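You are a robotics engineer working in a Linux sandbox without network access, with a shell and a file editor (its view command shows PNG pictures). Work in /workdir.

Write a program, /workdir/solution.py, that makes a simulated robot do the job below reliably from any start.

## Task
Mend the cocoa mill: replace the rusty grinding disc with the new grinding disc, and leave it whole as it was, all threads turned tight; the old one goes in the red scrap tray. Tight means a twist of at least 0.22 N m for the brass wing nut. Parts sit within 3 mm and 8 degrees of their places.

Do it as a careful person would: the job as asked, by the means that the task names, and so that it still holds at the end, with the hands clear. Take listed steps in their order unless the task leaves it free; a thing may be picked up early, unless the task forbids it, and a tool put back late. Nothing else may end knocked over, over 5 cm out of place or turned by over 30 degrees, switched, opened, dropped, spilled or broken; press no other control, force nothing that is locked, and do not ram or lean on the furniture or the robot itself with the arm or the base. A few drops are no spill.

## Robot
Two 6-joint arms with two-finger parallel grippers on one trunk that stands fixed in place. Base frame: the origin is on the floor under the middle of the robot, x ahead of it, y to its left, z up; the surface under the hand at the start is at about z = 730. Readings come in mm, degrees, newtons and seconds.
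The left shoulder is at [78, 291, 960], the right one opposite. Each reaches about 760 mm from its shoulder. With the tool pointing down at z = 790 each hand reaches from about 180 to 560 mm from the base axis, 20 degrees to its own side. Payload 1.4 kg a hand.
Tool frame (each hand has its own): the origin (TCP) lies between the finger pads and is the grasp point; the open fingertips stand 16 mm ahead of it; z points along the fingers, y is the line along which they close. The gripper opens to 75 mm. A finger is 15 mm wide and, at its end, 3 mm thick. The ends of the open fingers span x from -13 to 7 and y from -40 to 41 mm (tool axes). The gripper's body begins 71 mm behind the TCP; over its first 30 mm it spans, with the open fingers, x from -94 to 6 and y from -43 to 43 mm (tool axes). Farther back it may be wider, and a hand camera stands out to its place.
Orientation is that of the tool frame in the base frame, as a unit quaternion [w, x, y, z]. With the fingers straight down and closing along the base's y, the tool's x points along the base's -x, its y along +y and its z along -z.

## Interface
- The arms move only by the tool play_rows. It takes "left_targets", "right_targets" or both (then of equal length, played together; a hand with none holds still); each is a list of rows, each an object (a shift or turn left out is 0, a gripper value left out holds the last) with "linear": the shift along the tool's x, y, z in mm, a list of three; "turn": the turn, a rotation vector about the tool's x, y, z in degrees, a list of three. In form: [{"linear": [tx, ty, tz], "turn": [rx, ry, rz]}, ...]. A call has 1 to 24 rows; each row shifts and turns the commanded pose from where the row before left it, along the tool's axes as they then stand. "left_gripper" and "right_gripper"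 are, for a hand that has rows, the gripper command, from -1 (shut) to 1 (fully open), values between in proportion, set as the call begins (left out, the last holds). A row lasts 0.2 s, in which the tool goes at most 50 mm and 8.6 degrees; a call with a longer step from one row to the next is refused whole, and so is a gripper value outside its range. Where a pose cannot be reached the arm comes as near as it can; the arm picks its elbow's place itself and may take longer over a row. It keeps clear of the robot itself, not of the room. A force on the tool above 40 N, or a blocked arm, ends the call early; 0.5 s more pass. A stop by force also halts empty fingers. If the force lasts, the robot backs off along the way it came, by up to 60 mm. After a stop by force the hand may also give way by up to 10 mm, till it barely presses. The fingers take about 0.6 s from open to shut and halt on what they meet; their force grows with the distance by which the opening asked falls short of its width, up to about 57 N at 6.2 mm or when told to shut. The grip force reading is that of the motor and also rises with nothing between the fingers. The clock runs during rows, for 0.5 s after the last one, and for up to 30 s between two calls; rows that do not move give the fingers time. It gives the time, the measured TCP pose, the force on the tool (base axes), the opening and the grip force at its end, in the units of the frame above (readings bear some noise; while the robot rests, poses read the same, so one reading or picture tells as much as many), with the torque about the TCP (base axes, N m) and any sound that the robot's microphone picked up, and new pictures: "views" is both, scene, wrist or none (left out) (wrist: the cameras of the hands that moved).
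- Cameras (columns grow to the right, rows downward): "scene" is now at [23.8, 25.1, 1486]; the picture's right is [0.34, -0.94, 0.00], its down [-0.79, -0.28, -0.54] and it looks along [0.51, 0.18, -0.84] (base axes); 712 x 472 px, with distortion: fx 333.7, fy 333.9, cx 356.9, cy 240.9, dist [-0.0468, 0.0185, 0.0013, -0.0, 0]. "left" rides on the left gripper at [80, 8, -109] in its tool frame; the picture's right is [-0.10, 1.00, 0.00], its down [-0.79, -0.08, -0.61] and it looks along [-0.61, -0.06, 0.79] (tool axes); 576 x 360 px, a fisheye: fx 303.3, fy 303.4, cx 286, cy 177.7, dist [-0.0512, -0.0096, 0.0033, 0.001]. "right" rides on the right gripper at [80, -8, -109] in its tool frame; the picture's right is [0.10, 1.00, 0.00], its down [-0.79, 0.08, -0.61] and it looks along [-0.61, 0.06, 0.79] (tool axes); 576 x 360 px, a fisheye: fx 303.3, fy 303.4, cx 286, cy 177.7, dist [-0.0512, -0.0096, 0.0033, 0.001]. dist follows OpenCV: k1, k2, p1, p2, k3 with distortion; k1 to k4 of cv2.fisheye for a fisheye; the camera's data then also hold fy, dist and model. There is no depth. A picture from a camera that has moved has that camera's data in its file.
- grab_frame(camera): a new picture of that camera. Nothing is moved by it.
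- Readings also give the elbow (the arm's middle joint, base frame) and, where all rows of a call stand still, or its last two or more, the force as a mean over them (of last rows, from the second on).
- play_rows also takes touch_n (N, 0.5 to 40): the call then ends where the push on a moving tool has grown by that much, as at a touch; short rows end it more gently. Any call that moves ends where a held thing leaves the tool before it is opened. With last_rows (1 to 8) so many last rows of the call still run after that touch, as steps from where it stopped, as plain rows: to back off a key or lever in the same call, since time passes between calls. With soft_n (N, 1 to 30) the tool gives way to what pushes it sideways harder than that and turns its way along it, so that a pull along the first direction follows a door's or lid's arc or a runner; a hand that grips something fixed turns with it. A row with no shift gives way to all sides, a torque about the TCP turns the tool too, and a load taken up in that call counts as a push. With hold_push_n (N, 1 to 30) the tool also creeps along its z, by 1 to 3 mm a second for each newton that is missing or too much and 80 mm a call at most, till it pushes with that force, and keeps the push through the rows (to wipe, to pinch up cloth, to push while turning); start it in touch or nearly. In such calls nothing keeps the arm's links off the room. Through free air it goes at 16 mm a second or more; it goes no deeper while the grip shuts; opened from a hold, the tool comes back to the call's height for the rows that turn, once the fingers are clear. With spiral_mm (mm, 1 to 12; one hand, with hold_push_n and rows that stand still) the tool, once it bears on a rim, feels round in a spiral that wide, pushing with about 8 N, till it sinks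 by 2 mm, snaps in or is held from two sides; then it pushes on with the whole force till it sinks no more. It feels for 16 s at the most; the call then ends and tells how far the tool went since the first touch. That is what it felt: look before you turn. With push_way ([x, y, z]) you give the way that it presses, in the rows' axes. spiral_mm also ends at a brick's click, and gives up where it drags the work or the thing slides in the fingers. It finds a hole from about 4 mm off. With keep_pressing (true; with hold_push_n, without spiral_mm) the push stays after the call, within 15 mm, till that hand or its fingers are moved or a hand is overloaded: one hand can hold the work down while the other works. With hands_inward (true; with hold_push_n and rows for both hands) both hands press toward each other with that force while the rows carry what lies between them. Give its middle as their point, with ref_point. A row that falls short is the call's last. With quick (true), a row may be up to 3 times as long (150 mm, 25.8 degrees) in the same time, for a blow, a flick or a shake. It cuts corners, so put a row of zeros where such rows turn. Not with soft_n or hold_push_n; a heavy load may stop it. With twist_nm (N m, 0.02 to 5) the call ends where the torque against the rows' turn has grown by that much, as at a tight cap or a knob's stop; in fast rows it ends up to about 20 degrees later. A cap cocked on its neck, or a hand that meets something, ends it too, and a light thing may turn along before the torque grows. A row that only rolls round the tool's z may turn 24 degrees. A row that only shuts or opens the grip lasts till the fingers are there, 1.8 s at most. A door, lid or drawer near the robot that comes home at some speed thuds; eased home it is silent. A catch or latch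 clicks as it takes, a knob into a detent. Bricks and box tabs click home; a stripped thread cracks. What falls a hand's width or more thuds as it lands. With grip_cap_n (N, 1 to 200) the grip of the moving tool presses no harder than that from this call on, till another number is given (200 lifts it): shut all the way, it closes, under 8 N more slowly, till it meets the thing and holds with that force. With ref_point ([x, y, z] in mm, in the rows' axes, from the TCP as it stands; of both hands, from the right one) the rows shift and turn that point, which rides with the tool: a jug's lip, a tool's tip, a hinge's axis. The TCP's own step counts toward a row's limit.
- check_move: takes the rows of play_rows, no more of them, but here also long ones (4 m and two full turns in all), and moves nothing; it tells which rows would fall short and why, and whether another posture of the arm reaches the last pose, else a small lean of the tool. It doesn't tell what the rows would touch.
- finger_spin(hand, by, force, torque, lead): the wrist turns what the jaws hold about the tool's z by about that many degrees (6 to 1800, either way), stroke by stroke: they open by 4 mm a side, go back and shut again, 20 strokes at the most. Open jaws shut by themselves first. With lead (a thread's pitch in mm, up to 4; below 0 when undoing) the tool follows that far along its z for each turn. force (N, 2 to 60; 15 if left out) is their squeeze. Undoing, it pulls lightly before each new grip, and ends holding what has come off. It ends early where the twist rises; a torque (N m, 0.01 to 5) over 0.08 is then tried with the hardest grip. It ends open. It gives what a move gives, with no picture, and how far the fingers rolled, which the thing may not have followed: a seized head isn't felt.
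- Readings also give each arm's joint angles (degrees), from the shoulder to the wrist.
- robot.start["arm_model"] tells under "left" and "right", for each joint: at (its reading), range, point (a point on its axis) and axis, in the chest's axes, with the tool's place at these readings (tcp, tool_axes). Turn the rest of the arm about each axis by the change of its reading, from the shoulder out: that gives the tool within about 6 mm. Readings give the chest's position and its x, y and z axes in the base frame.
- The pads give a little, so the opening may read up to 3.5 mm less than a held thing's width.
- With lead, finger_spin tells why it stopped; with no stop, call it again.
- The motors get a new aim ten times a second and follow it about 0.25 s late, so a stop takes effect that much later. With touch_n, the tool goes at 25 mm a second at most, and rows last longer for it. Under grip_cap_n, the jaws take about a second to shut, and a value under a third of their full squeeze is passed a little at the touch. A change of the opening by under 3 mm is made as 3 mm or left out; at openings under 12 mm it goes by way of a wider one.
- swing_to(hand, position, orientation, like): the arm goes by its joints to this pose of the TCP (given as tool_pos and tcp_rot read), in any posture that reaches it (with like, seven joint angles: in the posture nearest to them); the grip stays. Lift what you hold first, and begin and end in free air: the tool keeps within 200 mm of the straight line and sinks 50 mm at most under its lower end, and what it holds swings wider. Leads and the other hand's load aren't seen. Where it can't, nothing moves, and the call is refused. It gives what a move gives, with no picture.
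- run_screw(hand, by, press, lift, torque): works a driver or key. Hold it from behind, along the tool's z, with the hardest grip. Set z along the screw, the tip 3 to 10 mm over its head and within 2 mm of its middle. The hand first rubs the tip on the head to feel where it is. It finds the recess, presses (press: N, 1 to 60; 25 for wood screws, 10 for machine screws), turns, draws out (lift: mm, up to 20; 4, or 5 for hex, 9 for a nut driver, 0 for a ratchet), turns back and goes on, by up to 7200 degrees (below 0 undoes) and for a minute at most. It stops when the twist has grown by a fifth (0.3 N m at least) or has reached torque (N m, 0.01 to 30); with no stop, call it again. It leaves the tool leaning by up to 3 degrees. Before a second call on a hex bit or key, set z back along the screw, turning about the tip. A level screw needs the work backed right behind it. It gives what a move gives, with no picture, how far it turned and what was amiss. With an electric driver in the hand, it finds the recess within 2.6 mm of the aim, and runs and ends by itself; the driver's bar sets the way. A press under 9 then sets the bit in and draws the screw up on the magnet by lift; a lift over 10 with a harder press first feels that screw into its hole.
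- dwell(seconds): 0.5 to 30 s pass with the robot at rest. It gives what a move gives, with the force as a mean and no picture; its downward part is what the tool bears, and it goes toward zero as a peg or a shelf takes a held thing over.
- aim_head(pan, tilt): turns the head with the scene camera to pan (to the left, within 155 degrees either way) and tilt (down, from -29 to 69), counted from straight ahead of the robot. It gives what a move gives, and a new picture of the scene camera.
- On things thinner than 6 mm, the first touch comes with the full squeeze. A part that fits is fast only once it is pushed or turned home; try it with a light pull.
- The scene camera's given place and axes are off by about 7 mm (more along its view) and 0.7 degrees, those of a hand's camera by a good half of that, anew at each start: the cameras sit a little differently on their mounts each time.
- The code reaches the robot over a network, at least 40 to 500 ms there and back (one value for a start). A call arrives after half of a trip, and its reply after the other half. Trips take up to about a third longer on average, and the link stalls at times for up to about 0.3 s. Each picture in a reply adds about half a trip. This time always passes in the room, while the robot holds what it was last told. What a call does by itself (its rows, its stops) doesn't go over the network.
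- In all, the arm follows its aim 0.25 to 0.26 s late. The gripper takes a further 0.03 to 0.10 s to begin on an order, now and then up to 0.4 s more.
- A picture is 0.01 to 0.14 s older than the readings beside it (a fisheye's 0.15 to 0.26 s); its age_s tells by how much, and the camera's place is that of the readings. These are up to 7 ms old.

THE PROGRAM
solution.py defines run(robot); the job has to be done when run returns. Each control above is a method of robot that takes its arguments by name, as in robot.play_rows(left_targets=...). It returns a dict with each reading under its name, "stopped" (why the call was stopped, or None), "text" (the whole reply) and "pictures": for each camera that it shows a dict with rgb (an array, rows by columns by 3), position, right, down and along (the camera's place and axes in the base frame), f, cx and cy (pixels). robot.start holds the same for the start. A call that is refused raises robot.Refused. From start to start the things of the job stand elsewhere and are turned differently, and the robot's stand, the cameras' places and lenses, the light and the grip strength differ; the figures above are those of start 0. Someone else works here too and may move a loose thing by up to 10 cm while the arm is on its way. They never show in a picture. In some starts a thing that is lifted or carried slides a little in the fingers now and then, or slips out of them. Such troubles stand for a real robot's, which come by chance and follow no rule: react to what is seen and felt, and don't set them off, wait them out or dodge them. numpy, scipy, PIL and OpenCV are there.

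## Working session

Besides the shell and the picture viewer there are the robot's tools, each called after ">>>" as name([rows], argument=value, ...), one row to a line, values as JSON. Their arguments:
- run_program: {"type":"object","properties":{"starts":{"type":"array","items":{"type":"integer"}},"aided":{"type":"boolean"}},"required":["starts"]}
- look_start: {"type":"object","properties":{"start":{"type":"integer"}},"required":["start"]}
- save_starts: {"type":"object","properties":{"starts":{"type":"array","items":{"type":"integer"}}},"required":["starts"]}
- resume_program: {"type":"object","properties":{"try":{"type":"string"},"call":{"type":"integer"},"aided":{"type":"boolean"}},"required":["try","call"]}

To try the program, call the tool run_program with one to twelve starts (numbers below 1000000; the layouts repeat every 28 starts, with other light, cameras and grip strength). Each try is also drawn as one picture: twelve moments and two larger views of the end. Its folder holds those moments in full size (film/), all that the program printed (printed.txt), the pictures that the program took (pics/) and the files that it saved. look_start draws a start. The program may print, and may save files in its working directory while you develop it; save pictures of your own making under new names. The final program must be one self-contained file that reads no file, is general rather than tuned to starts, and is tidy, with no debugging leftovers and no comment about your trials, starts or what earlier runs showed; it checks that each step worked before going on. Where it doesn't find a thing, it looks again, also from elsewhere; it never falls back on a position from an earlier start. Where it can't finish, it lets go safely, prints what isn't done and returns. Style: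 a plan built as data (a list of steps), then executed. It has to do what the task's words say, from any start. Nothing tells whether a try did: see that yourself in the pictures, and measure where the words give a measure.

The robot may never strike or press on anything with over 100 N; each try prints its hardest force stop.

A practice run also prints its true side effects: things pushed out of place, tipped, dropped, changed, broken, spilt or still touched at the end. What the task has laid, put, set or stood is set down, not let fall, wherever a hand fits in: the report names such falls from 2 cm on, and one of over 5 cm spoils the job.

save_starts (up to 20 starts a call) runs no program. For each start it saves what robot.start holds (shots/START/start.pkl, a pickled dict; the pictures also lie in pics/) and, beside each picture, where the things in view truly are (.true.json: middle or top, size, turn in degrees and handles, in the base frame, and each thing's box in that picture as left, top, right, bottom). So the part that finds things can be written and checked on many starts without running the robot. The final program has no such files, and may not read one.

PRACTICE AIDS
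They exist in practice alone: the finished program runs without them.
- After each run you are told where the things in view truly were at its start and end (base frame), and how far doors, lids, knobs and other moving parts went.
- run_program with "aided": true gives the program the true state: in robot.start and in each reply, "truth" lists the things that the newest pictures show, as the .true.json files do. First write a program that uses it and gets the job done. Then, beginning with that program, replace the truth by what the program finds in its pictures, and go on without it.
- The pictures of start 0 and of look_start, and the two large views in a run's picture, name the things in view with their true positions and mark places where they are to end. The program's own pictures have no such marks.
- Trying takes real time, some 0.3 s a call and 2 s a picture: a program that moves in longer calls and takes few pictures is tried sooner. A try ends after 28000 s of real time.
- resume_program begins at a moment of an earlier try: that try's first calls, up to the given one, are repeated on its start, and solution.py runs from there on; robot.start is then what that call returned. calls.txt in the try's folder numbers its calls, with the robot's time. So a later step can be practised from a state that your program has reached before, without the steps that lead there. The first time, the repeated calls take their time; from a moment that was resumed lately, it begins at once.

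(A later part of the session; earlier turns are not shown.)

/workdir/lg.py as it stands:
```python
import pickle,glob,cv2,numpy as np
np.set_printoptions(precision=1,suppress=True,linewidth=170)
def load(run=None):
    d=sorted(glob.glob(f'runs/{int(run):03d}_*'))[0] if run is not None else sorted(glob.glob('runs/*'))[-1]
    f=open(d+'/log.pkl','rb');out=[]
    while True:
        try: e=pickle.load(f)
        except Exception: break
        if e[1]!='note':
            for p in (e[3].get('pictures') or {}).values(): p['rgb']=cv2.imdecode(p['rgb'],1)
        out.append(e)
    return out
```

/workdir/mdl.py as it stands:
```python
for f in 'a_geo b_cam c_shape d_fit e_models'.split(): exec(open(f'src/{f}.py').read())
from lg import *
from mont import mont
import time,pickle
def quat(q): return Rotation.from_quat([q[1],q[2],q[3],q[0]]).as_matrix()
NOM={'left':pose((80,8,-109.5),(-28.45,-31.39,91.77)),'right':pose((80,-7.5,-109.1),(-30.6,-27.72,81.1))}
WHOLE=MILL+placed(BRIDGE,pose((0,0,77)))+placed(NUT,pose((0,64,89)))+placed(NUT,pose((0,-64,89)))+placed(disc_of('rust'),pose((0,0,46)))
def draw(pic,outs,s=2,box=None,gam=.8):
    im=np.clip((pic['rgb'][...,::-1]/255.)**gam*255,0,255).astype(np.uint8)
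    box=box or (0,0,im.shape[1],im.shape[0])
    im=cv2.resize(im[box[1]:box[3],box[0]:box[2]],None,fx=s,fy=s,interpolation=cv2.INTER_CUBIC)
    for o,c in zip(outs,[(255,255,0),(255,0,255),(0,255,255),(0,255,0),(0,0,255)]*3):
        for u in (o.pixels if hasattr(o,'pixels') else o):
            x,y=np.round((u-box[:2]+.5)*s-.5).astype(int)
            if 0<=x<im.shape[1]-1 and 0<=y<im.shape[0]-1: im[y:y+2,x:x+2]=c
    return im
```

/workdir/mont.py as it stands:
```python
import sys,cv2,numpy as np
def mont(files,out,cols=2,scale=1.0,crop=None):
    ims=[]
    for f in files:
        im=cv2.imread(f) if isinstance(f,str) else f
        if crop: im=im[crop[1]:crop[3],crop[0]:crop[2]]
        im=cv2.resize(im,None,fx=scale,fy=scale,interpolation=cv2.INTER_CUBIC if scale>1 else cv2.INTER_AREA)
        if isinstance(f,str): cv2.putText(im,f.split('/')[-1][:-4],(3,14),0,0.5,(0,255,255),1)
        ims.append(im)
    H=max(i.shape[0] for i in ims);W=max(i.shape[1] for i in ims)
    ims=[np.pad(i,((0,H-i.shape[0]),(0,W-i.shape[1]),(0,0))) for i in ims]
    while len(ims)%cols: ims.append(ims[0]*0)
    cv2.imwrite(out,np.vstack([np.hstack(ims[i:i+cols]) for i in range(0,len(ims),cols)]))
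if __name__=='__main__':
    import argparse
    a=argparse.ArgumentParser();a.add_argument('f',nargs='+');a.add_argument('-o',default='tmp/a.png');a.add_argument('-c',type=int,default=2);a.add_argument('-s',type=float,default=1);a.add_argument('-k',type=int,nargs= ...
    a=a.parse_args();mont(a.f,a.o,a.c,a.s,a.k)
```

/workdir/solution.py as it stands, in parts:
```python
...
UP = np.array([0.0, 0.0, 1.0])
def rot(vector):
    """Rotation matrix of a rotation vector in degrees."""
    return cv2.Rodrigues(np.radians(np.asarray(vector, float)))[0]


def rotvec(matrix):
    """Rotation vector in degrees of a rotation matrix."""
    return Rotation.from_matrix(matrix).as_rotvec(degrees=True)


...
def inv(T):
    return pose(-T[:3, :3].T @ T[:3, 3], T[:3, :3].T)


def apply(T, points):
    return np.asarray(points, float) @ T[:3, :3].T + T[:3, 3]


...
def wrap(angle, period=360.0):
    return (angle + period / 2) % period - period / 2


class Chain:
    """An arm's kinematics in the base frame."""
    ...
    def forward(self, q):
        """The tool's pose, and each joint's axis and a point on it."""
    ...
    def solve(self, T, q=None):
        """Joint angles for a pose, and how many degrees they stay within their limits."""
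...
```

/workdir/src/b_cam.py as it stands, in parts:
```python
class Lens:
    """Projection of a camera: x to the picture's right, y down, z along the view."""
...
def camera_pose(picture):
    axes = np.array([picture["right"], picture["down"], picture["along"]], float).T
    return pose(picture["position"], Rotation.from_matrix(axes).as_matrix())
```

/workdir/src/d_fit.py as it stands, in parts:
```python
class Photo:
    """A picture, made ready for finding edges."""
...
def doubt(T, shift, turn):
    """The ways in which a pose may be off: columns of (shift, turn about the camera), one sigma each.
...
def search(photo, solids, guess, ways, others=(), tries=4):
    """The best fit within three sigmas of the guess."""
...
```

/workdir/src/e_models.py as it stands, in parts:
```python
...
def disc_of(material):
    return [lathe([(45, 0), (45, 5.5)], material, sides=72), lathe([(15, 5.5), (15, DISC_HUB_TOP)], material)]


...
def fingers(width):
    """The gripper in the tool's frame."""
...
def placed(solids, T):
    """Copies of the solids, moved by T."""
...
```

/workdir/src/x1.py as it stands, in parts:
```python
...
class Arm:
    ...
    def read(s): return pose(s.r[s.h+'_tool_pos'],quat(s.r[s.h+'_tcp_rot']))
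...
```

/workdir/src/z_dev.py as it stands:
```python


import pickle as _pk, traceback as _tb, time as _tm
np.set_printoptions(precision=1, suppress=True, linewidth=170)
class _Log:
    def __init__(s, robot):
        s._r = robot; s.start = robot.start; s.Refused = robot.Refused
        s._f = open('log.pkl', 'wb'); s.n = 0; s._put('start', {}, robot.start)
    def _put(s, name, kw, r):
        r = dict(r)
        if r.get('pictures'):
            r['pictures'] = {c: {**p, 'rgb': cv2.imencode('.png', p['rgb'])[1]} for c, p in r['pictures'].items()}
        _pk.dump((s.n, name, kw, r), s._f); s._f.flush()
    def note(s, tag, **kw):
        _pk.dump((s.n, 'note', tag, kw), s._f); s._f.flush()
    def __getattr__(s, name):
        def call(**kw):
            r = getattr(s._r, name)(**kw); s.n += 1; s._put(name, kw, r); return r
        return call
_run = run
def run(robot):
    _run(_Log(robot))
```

```bash
cd /workdir; cat > src/f_arm.py <<'E'


DOWN = np.diag([-1.0, 1.0, -1.0])
PINCH = np.array([-3.0, 0.0, 6.0])   # the point between the pads, near their ends, where things are held
FULL_OPENING = 75.0


def hand_at(point, yaw, lean=10.0):
    """The tool's pose with the pinch at a point, the camera looking toward yaw and the fingers leaning that way."""
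    R = rot((0, 0, yaw)) @ rot((0, -lean, 0)) @ DOWN
    return pose(np.asarray(point) - R @ PINCH, R)


def raised(T, height):
    return pose(UP * height) @ T


def turned(T, centre, angle):
    """The pose after a turn about the upright through centre."""
    return pose(centre, (0, 0, angle)) @ pose(-np.asarray(centre)) @ T


def heading(T):
    """The yaw of a tool's pose, as in hand_at, or of a part's pose."""
    return np.degrees(np.arctan2(-T[0, 1], T[1, 1]))


class Trouble(Exception):
    """A step went wrong."""


class Arm:
    """One arm. Poses are true ones: the motors' offsets and friction are made up for here."""

    def __init__(self, robot, side):
        self.robot, self.side = robot, side
        self.chain = Chain(robot.start, side)
        self.offsets = np.zeros(6)
        self.friction = np.array([0.35, 1.1, 1.1, 0.7, 0.55, 0.7])
        self.lead = np.zeros(6)
        self.take(robot.start)
        self.aim = self.chain.forward(self.motors)[0]
        self.goal = self.pose

    def take(self, reply):
        """Note the readings of a reply."""
        self.reply = reply
        w, x, y, z = reply[self.side + "_tcp_rot"]
        self.read = pose(reply[self.side + "_tool_pos"], Rotation.from_quat([x, y, z, w]).as_matrix())
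        self.motors = self.chain.solve(self.read, np.array(reply[self.side + "_joint angles"])[Chain.USED])[0]
        self.width = reply[self.side + "_width"]
        self.force = np.array(reply[self.side + "_contact_force"])
        self.torque = np.array(reply[self.side + "_wrist_torque"])

    @property
    def pose(self):
        return self.chain.forward(self.motors + self.offsets)[0]

    @property
    def pinch(self):
        return apply(self.pose, PINCH)

    def seen_at(self, T):
        """Take T for the tool's true pose."""
        self.offsets = self.chain.solve(T, self.motors + self.offsets)[0] - self.motors

    def bearing(self, point):
        return np.degrees(np.arctan2(*(point[:2] - self.chain.base[:2])[::-1]))

    def room(self, T):
        """How many degrees the joints would stay within their limits at this pose."""
        turn = self.chain.axes[0, 2]
        bearing = self.bearing(T[:3, 3])
        seed = [turn * bearing, 35, 80, 60, 90, -turn * wrap(heading(T) - bearing)]
        q, margin = self.chain.solve(T, seed)
        return min(margin, (q[2] - 20) / 2, self.chain.limits[:, 1].min() + 90)

    def play(self, aims, opening=None, **options):
        """Send the motors' aims as rows."""
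        side = self.side
        for first in range(0, len(aims), 24):
            rows = []
            for aim in aims[first:first + 24]:
                step = inv(self.aim) @ aim
                rows.append({"linear": step[:3, 3].tolist(), "turn": rotvec(step[:3, :3]).tolist()})
                self.aim = aim
            grip = {} if opening is None else {side + "_gripper": 2 * opening / FULL_OPENING - 1}
            self.take(self.robot.play_rows(**{side + "_targets": rows}, **grip, **options))
            if self.reply["stopped"]:
                self.aim, self.goal, self.lead = self.read, self.pose, np.zeros(6)
                break
        return self.reply["stopped"]

    def move(self, *poses, pace=25.0, turn_pace=7.0, rest=1, **options):
        """Carry the pinch along straight lines through the poses."""
        q = self.chain.solve(self.goal, self.motors + self.offsets)[0]
        aims, last, lead, before = [], self.goal, self.lead, self.aim
        for T in poses:
            a, b, spin = apply(last, PINCH), apply(T, PINCH), rotvec(T[:3, :3] @ last[:3, :3].T)
            n = int(max(np.linalg.norm(b - a) / pace, np.linalg.norm(spin) / turn_pace)) + 1
            for t in np.arange(1, n + 1) / n:
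                R = rot(spin * t) @ last[:3, :3]
                ahead, margin = self.chain.solve(pose(a + (b - a) * t - R @ PINCH, R), q)
                if margin < -8:
                    raise Trouble("a pose is out of reach")
                lead = np.clip(lead + (ahead - q) / 0.2, -1, 1)
                q = ahead
                aims.append(self.chain.forward(q - self.offsets + lead * self.friction)[0])
            last = T
        self.goal, self.lead = last, lead
        return self.play(self.within_row_limits(aims + aims[-1:] * rest, options.get("quick")), **options)

    def within_row_limits(self, aims, quick):
        out, last = [], self.aim
        for aim in aims:
            shift, spin = aim[:3, 3] - last[:3, 3], rotvec(aim[:3, :3] @ last[:3, :3].T)
            n = int(max(np.linalg.norm(shift) / 48, np.linalg.norm(spin) / 8.4) / (3 if quick else 1)) + 1
            out += [pose(last[:3, 3] + shift * t, rot(spin * t) @ last[:3, :3]) for t in np.arange(1, n + 1) / n]
            last = aim
        return out

    def trim(self, T, **options):
        """In free air, move each joint by what it lacks for the pose."""
        lack = self.chain.solve(T, self.motors + self.offsets)[0] - self.offsets - self.motors
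        lag = self.chain.solve(self.aim, self.motors)[0] - self.motors
        way = np.sign(lack) * (np.abs(lack) > [0.06, 0.1, 0.1, 0.15, 0.15, 0.3])
        push = np.where(way * lag > 0.5 * self.friction, lag, way * 0.85 * self.friction)
        lag = np.where(way == 0, lag, push + lack)
        self.goal, self.lead = T, np.where(way == 0, self.lead, way)
        aim = self.chain.forward(self.motors + lag)[0]
        return self.play(self.within_row_limits([aim, aim], False), **options)

    def grip(self, opening, rows=4, **options):
        return self.play([self.aim] * rows, opening, **options)
E
cat > src/x2.py <<'E'

from_truth=lambda robot,name:np.array([t for t in robot.start['truth'] if t['name']==name][0]['centre'])
class Dev:
    def __init__(s,robot):
        s.robot=robot;M=from_truth(robot,'mill bridge');s.mill=pose((M[0],M[1],730))
        s.arms=[Arm(robot,'left'),Arm(robot,'right')]
        s.parts={'bridge':(BRIDGE,pose((0,0,77))),'nut1':(NUT,pose((0,64,89))),'nut-1':(NUT,pose((0,-64,89))),'disc':(disc_of('rust'),pose((0,0,46)))}
        for a in s.arms:
            p=robot.start['pictures'][a.side];a.lens=Lens(p)
            a.X=search(Photo(p,a.lens),fingers(75),inv(camera_pose(p))@a.read,doubt(np.eye(4),(2.5,2.5,4.5),.25)).pose
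    def look(s,a,skip=(),wide=1):
        p=s.robot.grab_frame(camera=a.side)['pictures'][a.side];a.ph=ph=Photo(p,a.lens)
        S=MILL+sum([placed(*v) for k,v in s.parts.items() if k not in skip],[])
        a.hand=(fingers(a.width),a.X)
        others=[a.hand]+[(s.parts[k][0],a.X@inv(a.pose)@s.mill@s.parts[k][1]) for k in skip]
        f=search(ph,S,a.X@inv(a.pose)@s.mill,doubt(a.X@pose((-20,0,-60)),4*wide,1.5*wide),others)
        T=s.mill@inv(f.pose)@a.X;a.C=f.pose;a.S=S
        d=apply(T,PINCH)-a.pinch
        if f.score>.45: a.seen_at(T)
        print(s.robot.n,'look %.2f'%f.score,'jump',d,'off',a.offsets)
    def err(s,a,T): return np.r_[a.pinch-apply(T,PINCH),rotvec(a.pose[:3,:3]@T[:3,:3].T)]
    def settle(s,a,T,n=4,**kw):
        for i in range(n):
            s.look(a,**kw);e=s.err(a,T);print('   err',e)
            if np.abs(e[:3]).max()<1: break
            a.trim(T);print('   trimmed',s.err(a,T))
    def nut(s,a,k):
        G=a.C@s.parts[k][1]
        f=search(a.ph,NUT,G,doubt(G,(.3,.3,1.5),(.5,.5,12)),[a.hand,(a.S,a.C)])
        N=inv(a.C)@f.pose;print('   nut %.2f'%f.score,N[:3,3],rotvec(N[:3,:3]),'yaw %.0f'%heading(N));return N
def run(robot):
    d=Dev(robot);L,R=d.arms
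    L.move(hand_at((300,300,950),0));R.move(hand_at((300,-300,950),0))
    a,k,s=L,'nut1',1
    c=apply(d.mill,(0,64*s,106));b=a.bearing(c)
    T=hand_at(c+UP*35,0);a.move(raised(T,40),T);d.look(a,wide=1.5)
    d.settle(a,T);yaw=0
    for i in range(7):
        if i:
            a.move(raised(T,0),rest=2);d.look(a,skip=[k]);N=d.nut(a,k)
            d.parts[k]=(NUT,pose((0,64*s,N[2,3]),(0,0,heading(N))));c[2]=730+N[2,3]+17
            yaw=b-70+wrap(heading(N)-b+70,180)
        T=hand_at(c,yaw);a.move(T,pace=10);d.settle(a,T,3,skip=[k])
        a.grip(0);print('grip',a.width,a.reply[a.side+'_gripper_force'],a.force,a.torque,d.err(a,T));d.look(a,skip=[k])
        end=b+100
        if i==0:
            for j in range(6):
                a.move(hand_at(c,yaw+2*j+2));print('   turn',2*j+2,d.err(a,a.goal),a.torque*10,a.force)
        a.move(*[hand_at(c+UP*.5,y) for y in np.linspace(heading(a.goal),end,4)[1:]]);print('turned',a.reply['stopped'],a.width,d.err(a,a.goal),a.torque*10,a.force)
        d.look(a,skip=[k]);d.parts[k]=(NUT,pose(d.parts[k][1][:3,3],(0,0,end)));N=d.nut(a,k)
        top=a.goal;z=a.pinch[2];a.move(raised(top,12),rest=2);print('pull',a.pinch[2]-z,a.force,a.width)
        if a.pinch[2]-z>7: print('OFF');break
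        a.move(top);a.grip(65)
        T=hand_at(c,end-180);a.move(*[hand_at(c+UP*3,y) for y in np.linspace(end,end-180,4)[1:]],quick=True,turn_pace=15)
    d.look(a,skip=[k])
E
cat > build.sh <<'E'
cat src/[a-w]_*.py $1 src/z_dev.py > solution.py
E
sh build.sh src/x2.py
```

```text
(no output)
```

>>> run_program(starts=[9], aided=true)

```text
start 9: the program ran to its end; ended at 197 s after 139 calls; force stops 0; side effects: none; picture: runs/005_start9/film.png
truly, at the start (base frame, mm): new grinding disc middle [482.0, 48.0, 742.0], turned 12.0 degrees; mill bridge middle [340.0, 11.0, 819.0], turned -90.0 degrees; brass wing nut middle [340.0, 75.0, 830.0], turned -90.0 degrees; brass wing nut middle [340.0, -53.0, 830.0], turned -90.0 degrees; rusty grinding disc middle [340.0, 11.0, 788.0], turned -90.0 degrees; red scrap tray top [340.0, 186.0, 734.0], turned -90.0 degrees; quince paste middle [240.0, -219.0, 739.0], turned 174.0 degrees; amaranth bar middle [380.0, -229.0, 739.0], turned -173.0 degrees; red scrap tray middle [340.0, 186.0, 741.0], turned -90.0 degrees; pink gift box left inner wall middle [270.0, -296.0, 731.0], turned to 0.0 degrees (shut 90.0, open 0.0); pink gift box left wall top middle [270.0, -324.0, 731.0], turned to 0.0 degrees (shut 90.0, open 0.0); pink gift box left outer wall middle [270.0, -352.0, 731.0], turned to -0.0 degrees (shut 90.0, open 0.0); pink gift box left back ear middle [348.0, -357.0, 731.0], turned to 0.0 degrees (shut 90.0, open 0.0); pink gift box left front ear middle [192.0, -357.0, 731.0], turned to -0.0 degrees (shut 90.0, open 0.0); pink gift box left lid wing middle [430.0, -367.0, 731.0], turned to 0.0 degrees (shut 90.0, open 0.0); cocoa mill leaflet middle [682.0, 16.0, 863.0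], turned -93.0 degrees
truly, at the end (base frame, mm): new grinding disc middle [482.0, 48.0, 742.0], turned 12.0 degrees; mill bridge middle [340.0, 11.0, 819.0], turned -90.0 degrees; brass wing nut middle [340.0, 75.0, 834.0], turned -28.0 degrees; brass wing nut middle [340.0, -53.0, 830.0], turned -90.0 degrees; rusty grinding disc middle [340.0, 11.0, 788.0], turned -90.0 degrees; red scrap tray top [340.0, 186.0, 734.0], turned -90.0 degrees; red scrap tray middle [340.0, 186.0, 741.0], turned -90.0 degrees; pink gift box left inner wall middle [270.0, -296.0, 731.0], turned to 0.0 degrees (shut 90.0, open 0.0); pink gift box left wall top middle [270.0, -324.0, 731.0], turned to 0.0 degrees (shut 90.0, open 0.0); pink gift box left outer wall middle [270.0, -352.0, 731.0], turned to -0.0 degrees (shut 90.0, open 0.0); quince paste middle [240.0, -219.0, 739.0], turned 174.0 degrees; pink gift box left back ear middle [348.0, -357.0, 731.0], turned to 0.0 degrees (shut 90.0, open 0.0); amaranth bar middle [380.0, -229.0, 739.0], turned -173.0 degrees; pink gift box left front ear middle [192.0, -357.0, 731.0], turned to -0.0 degrees (shut 90.0, open 0.0); pink gift box left lid wing middle [430.0, -367.0, 731.0], turned to 0.0 degrees (shut 90.0, open 0.0); pink gift box middle [270.0, -464.0, 731.0], turned -90.0 degrees
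truly, parts that move: pink gift box left inner wall turns from 90 (shut) to 0 (open) degrees: 0 at the start, 0 to 0 on the way, 0 at the end; pink gift box left wall top turns from 90 (shut) to 0 (open) degrees: 0 at the start, 0 to 0 on the way, 0 at the end; pink gift box left outer wall turns from 90 (shut) to 0 (open) degrees: -0 at the start, -0 to -0 on the way, -0 at the end; pink gift box left back ear turns from 90 (shut) to 0 (open) degrees: 0 at the start, 0 to 0 on the way, 0 at the end; pink gift box left front ear turns from 90 (shut) to 0 (open) degrees: -0 at the start, -0 to -0 on the way, -0 at the end; pink gift box left lid wing turns from 90 (shut) to 0 (open) degrees: 0 at the start, 0 to 0 on the way, 0 at the end
  err [-1.4 -0.8 -0.3 -0.1  0.1  0.2]
   trimmed [-0.6 -1.2  0.2 -0.2 -0.1 -0.1]
grip 40.7 55.9 [-2.1 -0.1 -0.6] [ 0.  -0.1  0.1] [-0.5 -1.3  0.3 -0.1 -0.1 -0.3]
96 look 0.63 jump [ 0.2 -0.1  0.2] off [ 1.4  0.5 -0.8  0.3  3.2 -1.2]
turned None 40.7 [ 2.   2.4 -0.6  1.  -0.8 -0.3] [-0.2 -3.5 -0.8] [-6.1  4.   0.8]
99 look 0.63 jump [-1.3 -0.9  0.2] off [ 1.2  0.2 -0.5  0.   2.3 -1.6]
   nut 0.69 [-0.  64.1 91.9] [ 0.1 -0.2 59.8] yaw 60
pull 1.1175197376041979 [ -2.9   2.5 -12.8] 40.7
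105 look 0.62 jump [2.5 2.6 0.8] off [ 1.1  0.5 -1.   0.5  3.2 -1.3]
   nut 0.68 [ 0.  63.8 92.5] [ 0.   0.1 63.1] yaw 63
107 look 0.62 jump [-0.   0.2  0. ] off [ 1.1  0.5 -1.1  0.6  3.3 -1.5]
   err [-1.5  0.6 -2.8  0.4  0.2 -0.1]
   trimmed [-0.6  2.1 -2.2  0.3  0.3  0.3]
109 look 0.63 jump [-1.4 -1.6 -0.7] off [ 1.5  0.5 -0.8  0.3  3.4 -1.3]
   err [-2.   0.5 -2.9  0.3  0.2  0.1]
   trimmed [-1.4  0.5 -1.   0.1  0.1 -0.1]
111 look 0.63 jump [-0.4 -0.2 -0. ] off [ 1.6  0.5 -0.9  0.5  3.4 -1.2]
   err [-1.8  0.3 -1.   0.2  0.2 -0. ]
   trimmed [-0.8 -0.3 -0.1  0.1  0.1 -0. ]
grip 40.9 56.0 [-1.1 -0.8 -0.1] [ 0.  -0.1  0. ] [-0.1 -0.7  0.2 -0.  -0.3  0. ]
114 look 0.63 jump [ 0.2  0.1 -0. ] off [ 1.5  0.6 -1.   0.5  3.2 -1.3]
turned None 40.9 [ 1.5  1.7 -1.   0.7 -0.7 -0.4] [-0.5 -3.9 -0.8] [-5.9  3.3 -0.2]
117 look 0.64 jump [-1.4 -1.   0.2] off [ 1.3  0.3 -0.6  0.2  2.4 -1.4]
   nut 0.69 [-0.1 64.2 92.5] [ 0.  -0.3 58.8] yaw 59
pull 1.3081960626619775 [ -5.7   2.8 -13.4] 40.9
123 look 0.62 jump [2.8 2.4 1. ] off [ 1.2  0.5 -1.1  0.6  3.4 -1.1]
   nut 0.66 [-0.  63.8 93.2] [ 0.   0.1 61.2] yaw 61
125 look 0.62 jump [-0.2 -0.  -0.4] off [ 1.2  0.5 -1.   0.6  3.4 -1.3]
   err [-0.6  1.  -4.5  0.3  0.5 -0.1]
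   trimmed [-3.8  1.7 -5.1  0.6  0.8 -0.5]
127 look 0.63 jump [ 0.1  0.3 -0.5] off [ 1.1  0.5 -0.9  0.4  3.2 -1.2]
   err [-3.7  2.  -5.6  0.5  0.8 -0.3]
   trimmed [ 0.   0.5 -0.1  0.1 -0.2 -0.4]
129 look 0.63 jump [-0.3 -0.4 -0.1] off [ 1.1  0.5 -0.9  0.4  3.  -1.3]
   err [-0.3  0.1 -0.2 -0.  -0.1 -0.4]
grip 40.9 55.9 [ 2.9 -0.6  0.2] [0.  0.1 0. ] [ 0.5 -0.2  0.1 -0.2 -0.2 -0.5]
131 look 0.63 jump [-0.2  0.   0. ] off [ 1.2  0.5 -0.9  0.4  3.2 -1.2]
turned None 40.9 [ 2.5  2.3 -1.   0.9 -0.6 -0.6] [-0.5 -2.8 -1. ] [-3.1  1.3 -1. ]
134 look 0.65 jump [-2.5 -2.   0.2] off [ 1.3  0.3 -0.6  0.2  2.5 -1.6]
   nut 0.69 [-0.1 64.2 93.1] [ 0.1 -0.2 59.3] yaw 59
pull 1.0294476340762913 [ -3.1   0.7 -12.5] 40.9
139 look 0.62 jump [2.7 2.6 0.4] off [ 1.1  0.4 -0.7  0.2  3.2 -1. ]
```

```bash
cd /workdir; sed -n 1,36p runs/005_start9/printed.txt | cut -c1-120; grep -E "nut|turned" runs/005_start9/printed.txt | head -14; python3 - <<'E'
from mdl import *
L=load(5);D={e[0]:p for e in L[1:] for p in (e[3].get('pictures') or {}).values()}
mont([draw(D[n],[],2,(130,40,450,260)) for n in (129,131,134,139)],'tmp/a.png')
E
```

```text
4 look 0.68 jump [1.5 1.2 0.6] off [ 1.   0.6 -1.   0.9  2.4 -1.5]
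5 look 0.69 jump [ 0.7 -0.4 -0. ] off [ 1.   0.6 -1.1  0.8  2.5 -1.4]
   err [-2.1  1.1 -4.3  2.9 -0.4 -2.3]
   trimmed [-1.4  0.3 -2.   0.4  0.2 -0.1]
7 look 0.68 jump [-1.6 -0.7 -0.3] off [ 1.4  0.6 -1.   0.8  2.7 -1.4]
   err [-3.  -0.4 -2.2  0.6  0.1 -0.3]
   trimmed [ 1.5 -0.6  1.1 -0.5  0.1  0.6]
9 look 0.68 jump [-0.2  0.  -0.5] off [ 1.4  0.6 -0.8  0.7  2.8 -1.4]
   err [ 1.3 -0.6  0.6 -0.4  0.   0.5]
   trimmed [-0.9 -0.5 -1.  -0.1  0.  -0. ]
11 look 0.68 jump [1.1 0.7 0.5] off [ 1.1  0.6 -1.   0.8  2.5 -1.4]
   err [ 0.2  0.2 -0.6 -0.4  0.2  0.3]
13 look 0.67 jump [0.5 0.4 0.7] off [ 1.   0.6 -1.2  1.   2.5 -1.4]
   err [-2.2  2.5 -1.8  0.5  0.8  0. ]
   trimmed [-2.1  1.2 -2.9  0.4  0.3 -0.3]
15 look 0.67 jump [-0.3  0.3 -0.6] off [ 1.   0.8 -1.2  1.1  2.5 -1.3]
   err [-2.4  1.5 -3.4  0.5  0.5 -0.3]
   trimmed [ 3.3 -0.4 -0.  -0.1 -0.2  0. ]
17 look 0.66 jump [-1.3 -1.4 -0.5] off [ 1.3  0.7 -0.9  0.9  2.6 -1.3]
   err [ 2.  -1.7 -0.5 -0.1 -0.4 -0.3]
   trimmed [ 0.3  2.1  1.5 -0.1  0.2  0. ]
grip 40.9 55.4 [ 5.1 -5.   0.5] [0.1 0.1 0. ] [-0.1  0.3  1.6 -0.5  0.3 -0.1]
20 look 0.67 jump [ 0.4 -0.3  0.2] off [ 1.3  0.7 -1.   0.9  2.6 -1.3]
   turn 2 [ 0.5  0.3  1.6 -0.5  0.2 -0.6] [-1.1  0.1 -1.8] [ 4.2 -1.7  1.1]
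   turn 4 [ 0.6  0.2  1.5 -0.5  0.  -0.2] [-0.6  0.6 -1.1] [ 4.8 -2.9  0.7]
   turn 6 [ 0.4  0.1  1.5 -0.4 -0.  -0.1] [-1.1 -0.1 -1.1] [ 3.2 -1.7  1. ]
   turn 8 [ 0.5  0.4  1.4 -0.3 -0.1  0.1] [-0.7  0.6 -0.9] [ 2.5 -1.2 -0.2]
   turn 10 [ 0.5  0.4  1.4 -0.3 -0.1  0. ] [-0.3  0.7 -1.3] [ 0.6 -1.6  0.1]
   turn 12 [ 0.6  0.5  1.4 -0.3 -0.2  0.1] [-0.3  0.4 -1.2] [ 1.2 -0.6  0.2]
turned None 40.9 [ 0.4  1.5  0.3  0.3 -0.1 -0.5] [-2.  -5.3 -0.8] [-6.8  4.2  0.2]
28 look 0.64 jump [-0.4 -0.9  0.9] off [ 1.3  0.2 -0.5  0.3  2.4 -1.4]
   nut 0.68 [-0.1 64.2 89.3] [ 0.  -0.1 59.5] yaw 59
pull 1.3303345977718664 [ -5.    2.4 -11.5] 40.9
34 look 0.61 jump [3.4 3.  0.1] off [ 1.   0.2 -0.4  0.   3.1 -1.3]
   nut 0.67 [-0.1 64.  89.2] [-0.2  0.2 61.1] yaw 61
36 look 0.62 jump [ 0.4 -0.6  0.5] off [ 1.2  0.5 -1.1  0.6  3.4 -1.2]
turned None 40.9 [ 0.4  1.5  0.3  0.3 -0.1 -0.5] [-2.  -5.3 -0.8] [-6.8  4.2  0.2]
   nut 0.68 [-0.1 64.2 89.3] [ 0.  -0.1 59.5] yaw 59
   nut 0.67 [-0.1 64.  89.2] [-0.2  0.2 61.1] yaw 61
turned None 40.9 [ 2.5  3.  -1.4  1.1 -0.6 -0.6] [ 0.7 -1.5 -0.8] [-4.8  3.5  0.6]
   nut 0.68 [-0.1 64.2 90. ] [ 0.  -0.1 59.9] yaw 60
   nut 0.67 [ 0.  63.8 90.5] [ 0.1  0.  60.2] yaw 60
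turned None 40.7 [ 1.8  1.3  2.3  0.5 -0.4 -0.5] [ 2.   1.6 -1. ] [-3.5  2.5  1.4]
   nut 0.67 [-0.1 64.1 90.7] [-0.1 -0.2 61.9] yaw 62
   nut 0.66 [ 0.  63.8 91.1] [-0.   0.1 64.2] yaw 64
turned None 40.9 [ 2.2  0.8 -1.8  0.5 -0.8 -0.6] [-0.8 -3.4 -0.9] [-4.7  2.9  0.1]
   nut 0.68 [-0.1 64.1 91.2] [ 0.  -0.1 59.7] yaw 60
   nut 0.67 [ 0.1 63.8 91.9] [ 0.1  0.3 62.4] yaw 62
turned None 40.7 [ 2.   2.4 -0.6  1.  -0.8 -0.3] [-0.2 -3.5 -0.8] [-6.1  4.   0.8]
   nut 0.69 [-0.  64.1 91.9] [ 0.1 -0.2 59.8] yaw 60
```

View /workdir/tmp/a.png

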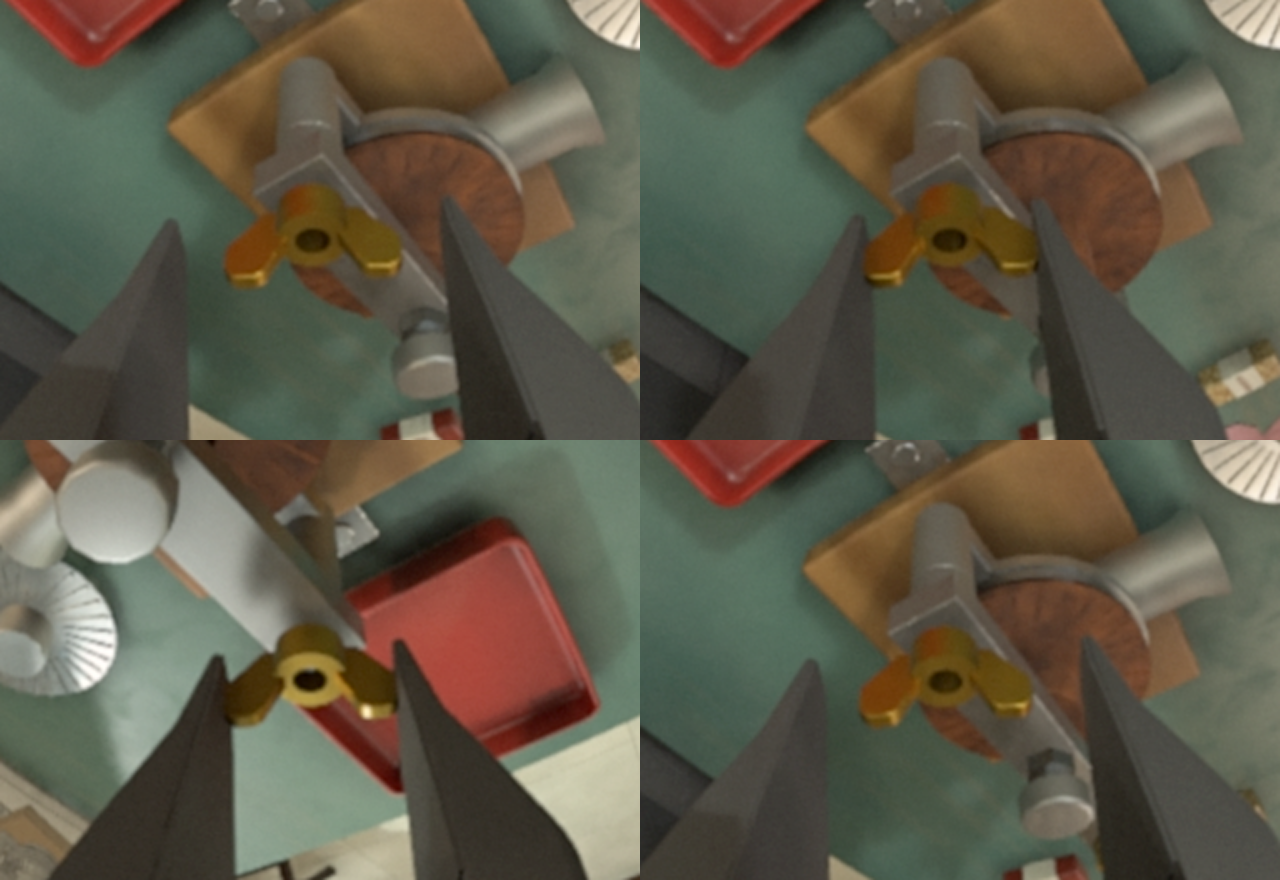

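```bash
cd /workdir; python3 - <<'E'
s=open('src/x2.py').read()
open('src/xdev.py','w').write(s[:s.index('def run(robot)')].replace("        print(s.robot.n,'look %.2f'%f.score,'jump',d,'off',a.offsets)","        s.robot.note('look',side=a.side,C=f.pose,X=a.X,score=f.score,width=a.width)\n        if f.score<.55 or np.abs(d).max()>5: print(s.robot.n,'look %.2f'%f.score,'jump',d,'off',a.offsets)").replace(";print('   err',e)","").replace(";print('   trimmed',s.err(a,T))","").replace("print('   nut","print(s.robot.n,'   nut"))
E
cat > src/x3.py <<'E'

def run(robot):
    d=Dev(robot);L,R=d.arms
    home=lambda a:a.move(hand_at((300,300 if a is L else -300,930),0))
    home(L);home(R)
    def shot(a,T,tag):
        a.move(T,rest=2);d.look(a);print(robot.n,tag)
    def setdown(a,p,yaw,lean=10):
        T=hand_at(p,yaw,lean);a.move(pose((*(T[:2,3]-a.goal[:2,3]),0))@a.goal,raised(T,20));d.look(a)
        a.move(raised(T,-4),pace=4,rest=2);print('down',d.err(a,T),a.force);d.look(a);a.grip(65);a.move(raised(T,40));d.look(a);print(robot.n,'parked');a.move(raised(T,130))
    for a,k,s in ((L,'nut1',1),(R,'nut-1',-1)):
        c=apply(d.mill,(0,64*s,106));b=a.bearing(c)
        T=hand_at(c+UP*35,0);a.move(raised(T,40),T);d.look(a,wide=1.5);a.move(T);yaw=0
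        for i in range(24):
            d.look(a,skip=[k]);N=d.nut(a,k)
            d.parts[k]=(NUT,pose((0,64*s,N[2,3]),(0,0,heading(N))));c[2]=730+N[2,3]+17
            yaw=b-70+wrap(heading(N)-b+70,180) if i else 0
            T=hand_at(c,yaw);a.move(T,pace=10);a.trim(T)
            if i==0:d.settle(a,T,3,skip=[k])
            a.grip(0);end=b+100
            a.move(*[hand_at(c+UP*.5,y) for y in np.linspace(heading(a.goal),end,4)[1:]])
            d.parts[k]=(NUT,pose(d.parts[k][1][:3,3],(0,0,end)))
            top=a.goal;z=a.pinch[2]
            if N[2,3]>93:
                a.move(raised(top,7),rest=2);print('pull %.1f'%(a.pinch[2]-z),a.force,a.width)
                if a.pinch[2]-z>3.5: print('OFF');break
                a.move(top)
            a.grip(65)
            a.move(*[hand_at(c+UP*3,y) for y in np.linspace(end,end-180,4)[1:]],quick=True,turn_pace=15,rest=2)
        del d.parts[k]
        a.move(raised(top,25));shot(a,hand_at(c+UP*25,0),'held nut')
        setdown(a,apply(d.mill,(-95,100*s,17)),0)
        shot(a,hand_at(c+(0,0,40),-50*s),'stud');shot(a,hand_at(c+(20,0,40),0,25),'stud')
        home(a)
    a=R;c=apply(d.mill,(0,0,105));T=hand_at(c,0);a.move(raised(T,60),raised(T,25));d.look(a);a.move(T,pace=8);d.settle(a,T)
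    a.grip(0);print('knob',a.width,a.force);d.look(a);del d.parts['bridge']
    for z in (10,20,30,45):
        a.move(raised(T,z),pace=5);print(z,d.err(a,a.goal),a.force,a.width);d.look(a)
    a.move(hand_at((330,-120,900),0))
    for yaw in (0,90):
        a.move(hand_at((330,-90,900),yaw));L.move(hand_at((330,70,850),-90,50),rest=2);robot.grab_frame(camera='left');print(robot.n,'bridge from the side');home(L)
    a.move(hand_at((300,-90,870),0))
    setdown(a,apply(d.mill,(-125,0,39)),0)
    for yaw,lean in ((0,10),(60,10),(-30,25)): shot(a,hand_at(apply(d.mill,(10,0,130)),yaw,lean),'no bridge')
    home(a)
    a=L;c=apply(d.mill,(0,0,62));T=hand_at(c,0);a.move(raised(T,100),raised(T,55));d.look(a);a.grip(50);a.move(T,pace=8);d.settle(a,T)
    a.grip(0);print('hub',a.width,a.force);d.look(a);del d.parts['disc']
    for z in (10,20,30,60):
        a.move(raised(T,z),pace=5);print(z,d.err(a,a.goal),a.force,a.width);d.look(a)
    a.move(raised(T,80),hand_at((330,120,900),0));a.move(hand_at((330,80,920),-90,45))
    R.move(hand_at((330,-90,830),90,50),rest=2);robot.grab_frame(camera='right');print(robot.n,'disc from below');home(R)
    a.move(hand_at((350,120,880),0))
    setdown(a,apply(d.mill,(0,175,20)),0);home(a)
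    for yaw,lean in ((0,10),(60,10),(-30,25),(90,30)): shot(R,hand_at(apply(d.mill,(10,0,125)),yaw,lean),'empty')
    home(R)
E
sh build.sh "src/xdev.py src/x3.py"
```

```text
(no output)
```

>>> run_program(starts=[2], aided=true)

```text
start 2: the program crashed; ended at 598 s after 310 calls; force stops 0; side effects: none; picture: runs/006_start2/film.png
truly, at the start (base frame, mm): new grinding disc middle [505.0, -177.0, 742.0], turned 163.0 degrees; mill bridge middle [390.0, -89.0, 819.0], turned -90.0 degrees; brass wing nut middle [390.0, -25.0, 830.0], turned -90.0 degrees; brass wing nut middle [390.0, -153.0, 830.0], turned -90.0 degrees; rusty grinding disc middle [390.0, -89.0, 788.0], turned -90.0 degrees; red scrap tray top [390.0, 86.0, 734.0], turned -90.0 degrees; red scrap tray middle [390.0, 86.0, 741.0], turned -90.0 degrees; quince paste middle [290.0, -319.0, 739.0], turned 174.0 degrees; amaranth bar middle [430.0, -329.0, 739.0], turned -173.0 degrees; pink gift box left inner wall middle [320.0, -396.0, 731.0], turned to 0.0 degrees (shut 90.0, open 0.0); pink gift box left wall top middle [320.0, -424.0, 731.0], turned to 0.0 degrees (shut 90.0, open 0.0); pink gift box left outer wall middle [320.0, -452.0, 731.0], turned to -0.0 degrees (shut 90.0, open 0.0); pink gift box left front ear middle [242.0, -457.0, 731.0], turned to -0.0 degrees (shut 90.0, open 0.0); pink gift box left back ear middle [398.0, -457.0, 731.0], turned to 0.0 degrees (shut 90.0, open 0.0); pink gift box left lid wing middle [480.0, -467.0, 731.0], turned to 0.0 degrees (shut 90.0, open 0.0)
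truly, at the end (base frame, mm): new grinding disc middle [505.0, -177.0, 742.0], turned 163.0 degrees; mill bridge middle [268.0, -93.0, 753.0], turned -90.0 degrees; brass wing nut middle [288.0, 18.0, 741.0], turned -88.0 degrees; brass wing nut middle [294.0, -191.0, 741.0], turned 90.0 degrees; rusty grinding disc middle [390.0, -89.0, 788.0], turned -90.0 degrees; red scrap tray top [390.0, 86.0, 734.0], turned -90.0 degrees; quince paste middle [290.0, -319.0, 739.0], turned 174.0 degrees; pink gift box left inner wall middle [320.0, -396.0, 731.0], turned to 0.0 degrees (shut 90.0, open 0.0); amaranth bar middle [430.0, -329.0, 739.0], turned -173.0 degrees; pink gift box left wall top middle [320.0, -424.0, 731.0], turned to 0.0 degrees (shut 90.0, open 0.0); pink gift box left outer wall middle [320.0, -452.0, 731.0], turned to -0.0 degrees (shut 90.0, open 0.0); pink gift box left front ear middle [242.0, -457.0, 731.0], turned to -0.0 degrees (shut 90.0, open 0.0); pink gift box left back ear middle [398.0, -457.0, 731.0], turned to 0.0 degrees (shut 90.0, open 0.0); red scrap tray middle [390.0, 86.0, 741.0], turned -90.0 degrees; pink gift box left lid wing middle [480.0, -467.0, 731.0], turned to 0.0 degrees (shut 90.0, open 0.0); pink gift box middle [320.0, -564.0, 731.0], turned -90.0 degrees
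truly, parts that move: pink gift box left inner wall turns from 90 (shut) to 0 (open) degrees: 0 at the start, 0 to 0 on the way, 0 at the end; pink gift box left wall top turns from 90 (shut) to 0 (open) degrees: 0 at the start, 0 to 0 on the way, 0 at the end; pink gift box left outer wall turns from 90 (shut) to 0 (open) degrees: -0 at the start, -0 to -0 on the way, -0 at the end; pink gift box left front ear turns from 90 (shut) to 0 (open) degrees: -0 at the start, -0 to -0 on the way, -0 at the end; pink gift box left back ear turns from 90 (shut) to 0 (open) degrees: 0 at the start, 0 to 0 on the way, 0 at the end; pink gift box left lid wing turns from 90 (shut) to 0 (open) degrees: 0 at the start, 0 to 0 on the way, 0 at the end
2.8  3.7  6.1]
135 parked
138 stud
140 stud
145    nut 0.78 [  0.1 -63.7  89.1] [-0.2  0.1 -0.3] yaw -0
155    nut 0.75 [ -0.  -64.1  89.4] [ -0.3   0.  123.6] yaw 124
163    nut 0.75 [ -0.1 -64.1  90.1] [ -0.3  -0.  123.3] yaw 123
171    nut 0.74 [ -0.  -64.1  91. ] [ -0.2   0.  122.8] yaw 123
179    nut 0.74 [ -0.1 -64.1  91.5] [ -0.2  -0.  124.2] yaw 124
187    nut 0.76 [ -0.1 -64.1  92.3] [ -0.2   0.1 123.3] yaw 123
195    nut 0.75 [ -0.1 -64.1  93. ] [ -0.3  -0.2 124.1] yaw 124
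203    nut 0.75 [ -0.1 -64.2  93.5] [ -0.4  -0.  124.5] yaw 125
pull 0.8 [-0.1 -0.4 -8. ] 41.0
213    nut 0.76 [ -0.1 -64.2  94. ] [ -0.4   0.  123.8] yaw 124
pull 1.2 [-3.2 -1.2 -8.8] 41.0
223    nut 0.74 [ -0.1 -64.2  94.7] [ -0.3  -0.1 125. ] yaw 125
pull 1.3 [ 0.3  0.5 -8.1] 41.0
233    nut 0.75 [ -0.  -64.2  95.2] [ -0.3  -0.1 124. ] yaw 124
pull 1.3 [-2.4 -1.5 -7. ] 41.0
243    nut 0.75 [ -0.2 -64.2  96.1] [ -0.4  -0.1 123.4] yaw 123
pull 7.3 [ 1.   0.6 -3. ] 41.0
OFF
252 held nut
254 look 0.62 jump [-0.7 -5.5  2.2] off [-1.8 -0.2 -0.1  1.6 -1.7  0.2]
down [-1.6 -1.8 -4.  -0.5  1.  -0.1] [-0.5 -2.1 12.7]
259 parked
262 stud
264 stud
knob 23.0 [ 6.3  2.2 -0.2]
10 [ 1.   0.7 -4.3 -0.5  0.5 -0.2] [-2.6 -2.1 -5.4] 23.0
279 look 0.52 jump [-0.4 -0.1 -0.2] off [-1.3  0.8 -0.7  1.5 -1.7  1. ]
20 [  0.6   0.3 -10.6  -0.5   0.9  -0.2] [-0.4 -1.7 -6.1] 23.0
281 look 0.55 jump [-0.5  0.4 -0.3] off [-1.1  0.3  0.1  0.7 -1.5  0.7]
30 [  0.4   0.5 -11.4  -0.8   1.    0.2] [-0.1 -0.4 -5.5] 23.0
45 [  0.4   0.2 -12.8  -0.7   1.5  -0.1] [ 0.7 -1.4 -6.1] 23.0
289 bridge from the side
293 bridge from the side
down [-1.6 -3.5  2.9 -1.   0.9 -0.2] [-0.6 -0.2 -0.6]
302 parked
305 no bridge
307 no bridge
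309 look 0.53 jump [-0.6  0.5 -0.3] off [-1.1  0.1  0.2  0.6 -1.4  1.2]
309 no bridge
Traceback (most recent call last):
  File "solution.py", line 667, in run
    _run(_Log(robot))
    ~~~~^^^^^^^^^^^^^
  File "solution.py", line 636, in run
    a=L;c=apply(d.mill,(0,0,62));T=hand_at(c,0);a.move(raised(T,100),raised(T,55));d.look(a);a.grip(50);a.move(T,pace=8);d.settle(a,T)
                                                ~~~~~~^^^^^^^^^^^^^^^^^^^^^^^^^^^^
  File "solution.py", line 530, in move
    raise Trouble("a pose is out of reach")
<run_path>.Trouble: a pose is out of reach
```

```bash
cd /workdir; grep -v " nut 0" runs/006_start2/printed.txt | head -16;  grep " nut 0" runs/006_start2/printed.txt | sed -n 11,13p; python3 - <<'E'
from mdl import *
L=load(6);D={e[0]:p for e in L[1:] if e[1]!='note' for p in (e[3].get('pictures') or {}).values()}
mont([draw(D[n],[],2,(100,0,500,260)) for n in (252,262,289,293,302,305,307,309)],'tmp/a.png')
E
```

```text
pull 0.9 [-2.2  3.3 -7.1] 41.0
pull 1.1 [-5.3  5.2 -8.4] 41.0
pull 1.2 [-3.7  4.  -5.2] 41.0
pull 1.1 [-1.6  1.  -3.9] 41.0
pull 1.0 [-3.4  4.1 -6.4] 41.0
pull 0.9 [-3.9  3.3 -5.2] 41.0
pull 8.1 [ 0.4 -1.  -0.7] 41.0
OFF
128 held nut
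130 look 0.64 jump [-3.7  5.5  1.3] off [-0.1 -0.   0.1  1.1  1.4  0.9]
down [-7.9  7.5 -0.6  1.4  1.   0.3] [-2.8  3.7  6.1]
135 parked
138 stud
140 stud
pull 0.8 [-0.1 -0.4 -8. ] 41.0
pull 1.2 [-3.2 -1.2 -8.8] 41.0
99    nut 0.68 [-0.3 64.  95. ] [-0.1 -0.2 50.9] yaw 51
109    nut 0.64 [-0.2 63.9 96. ] [-0.2  0.1 58.9] yaw 59
119    nut 0.65 [-0.2 63.9 97. ] [-0.1 -0.2 54.4] yaw 54
```

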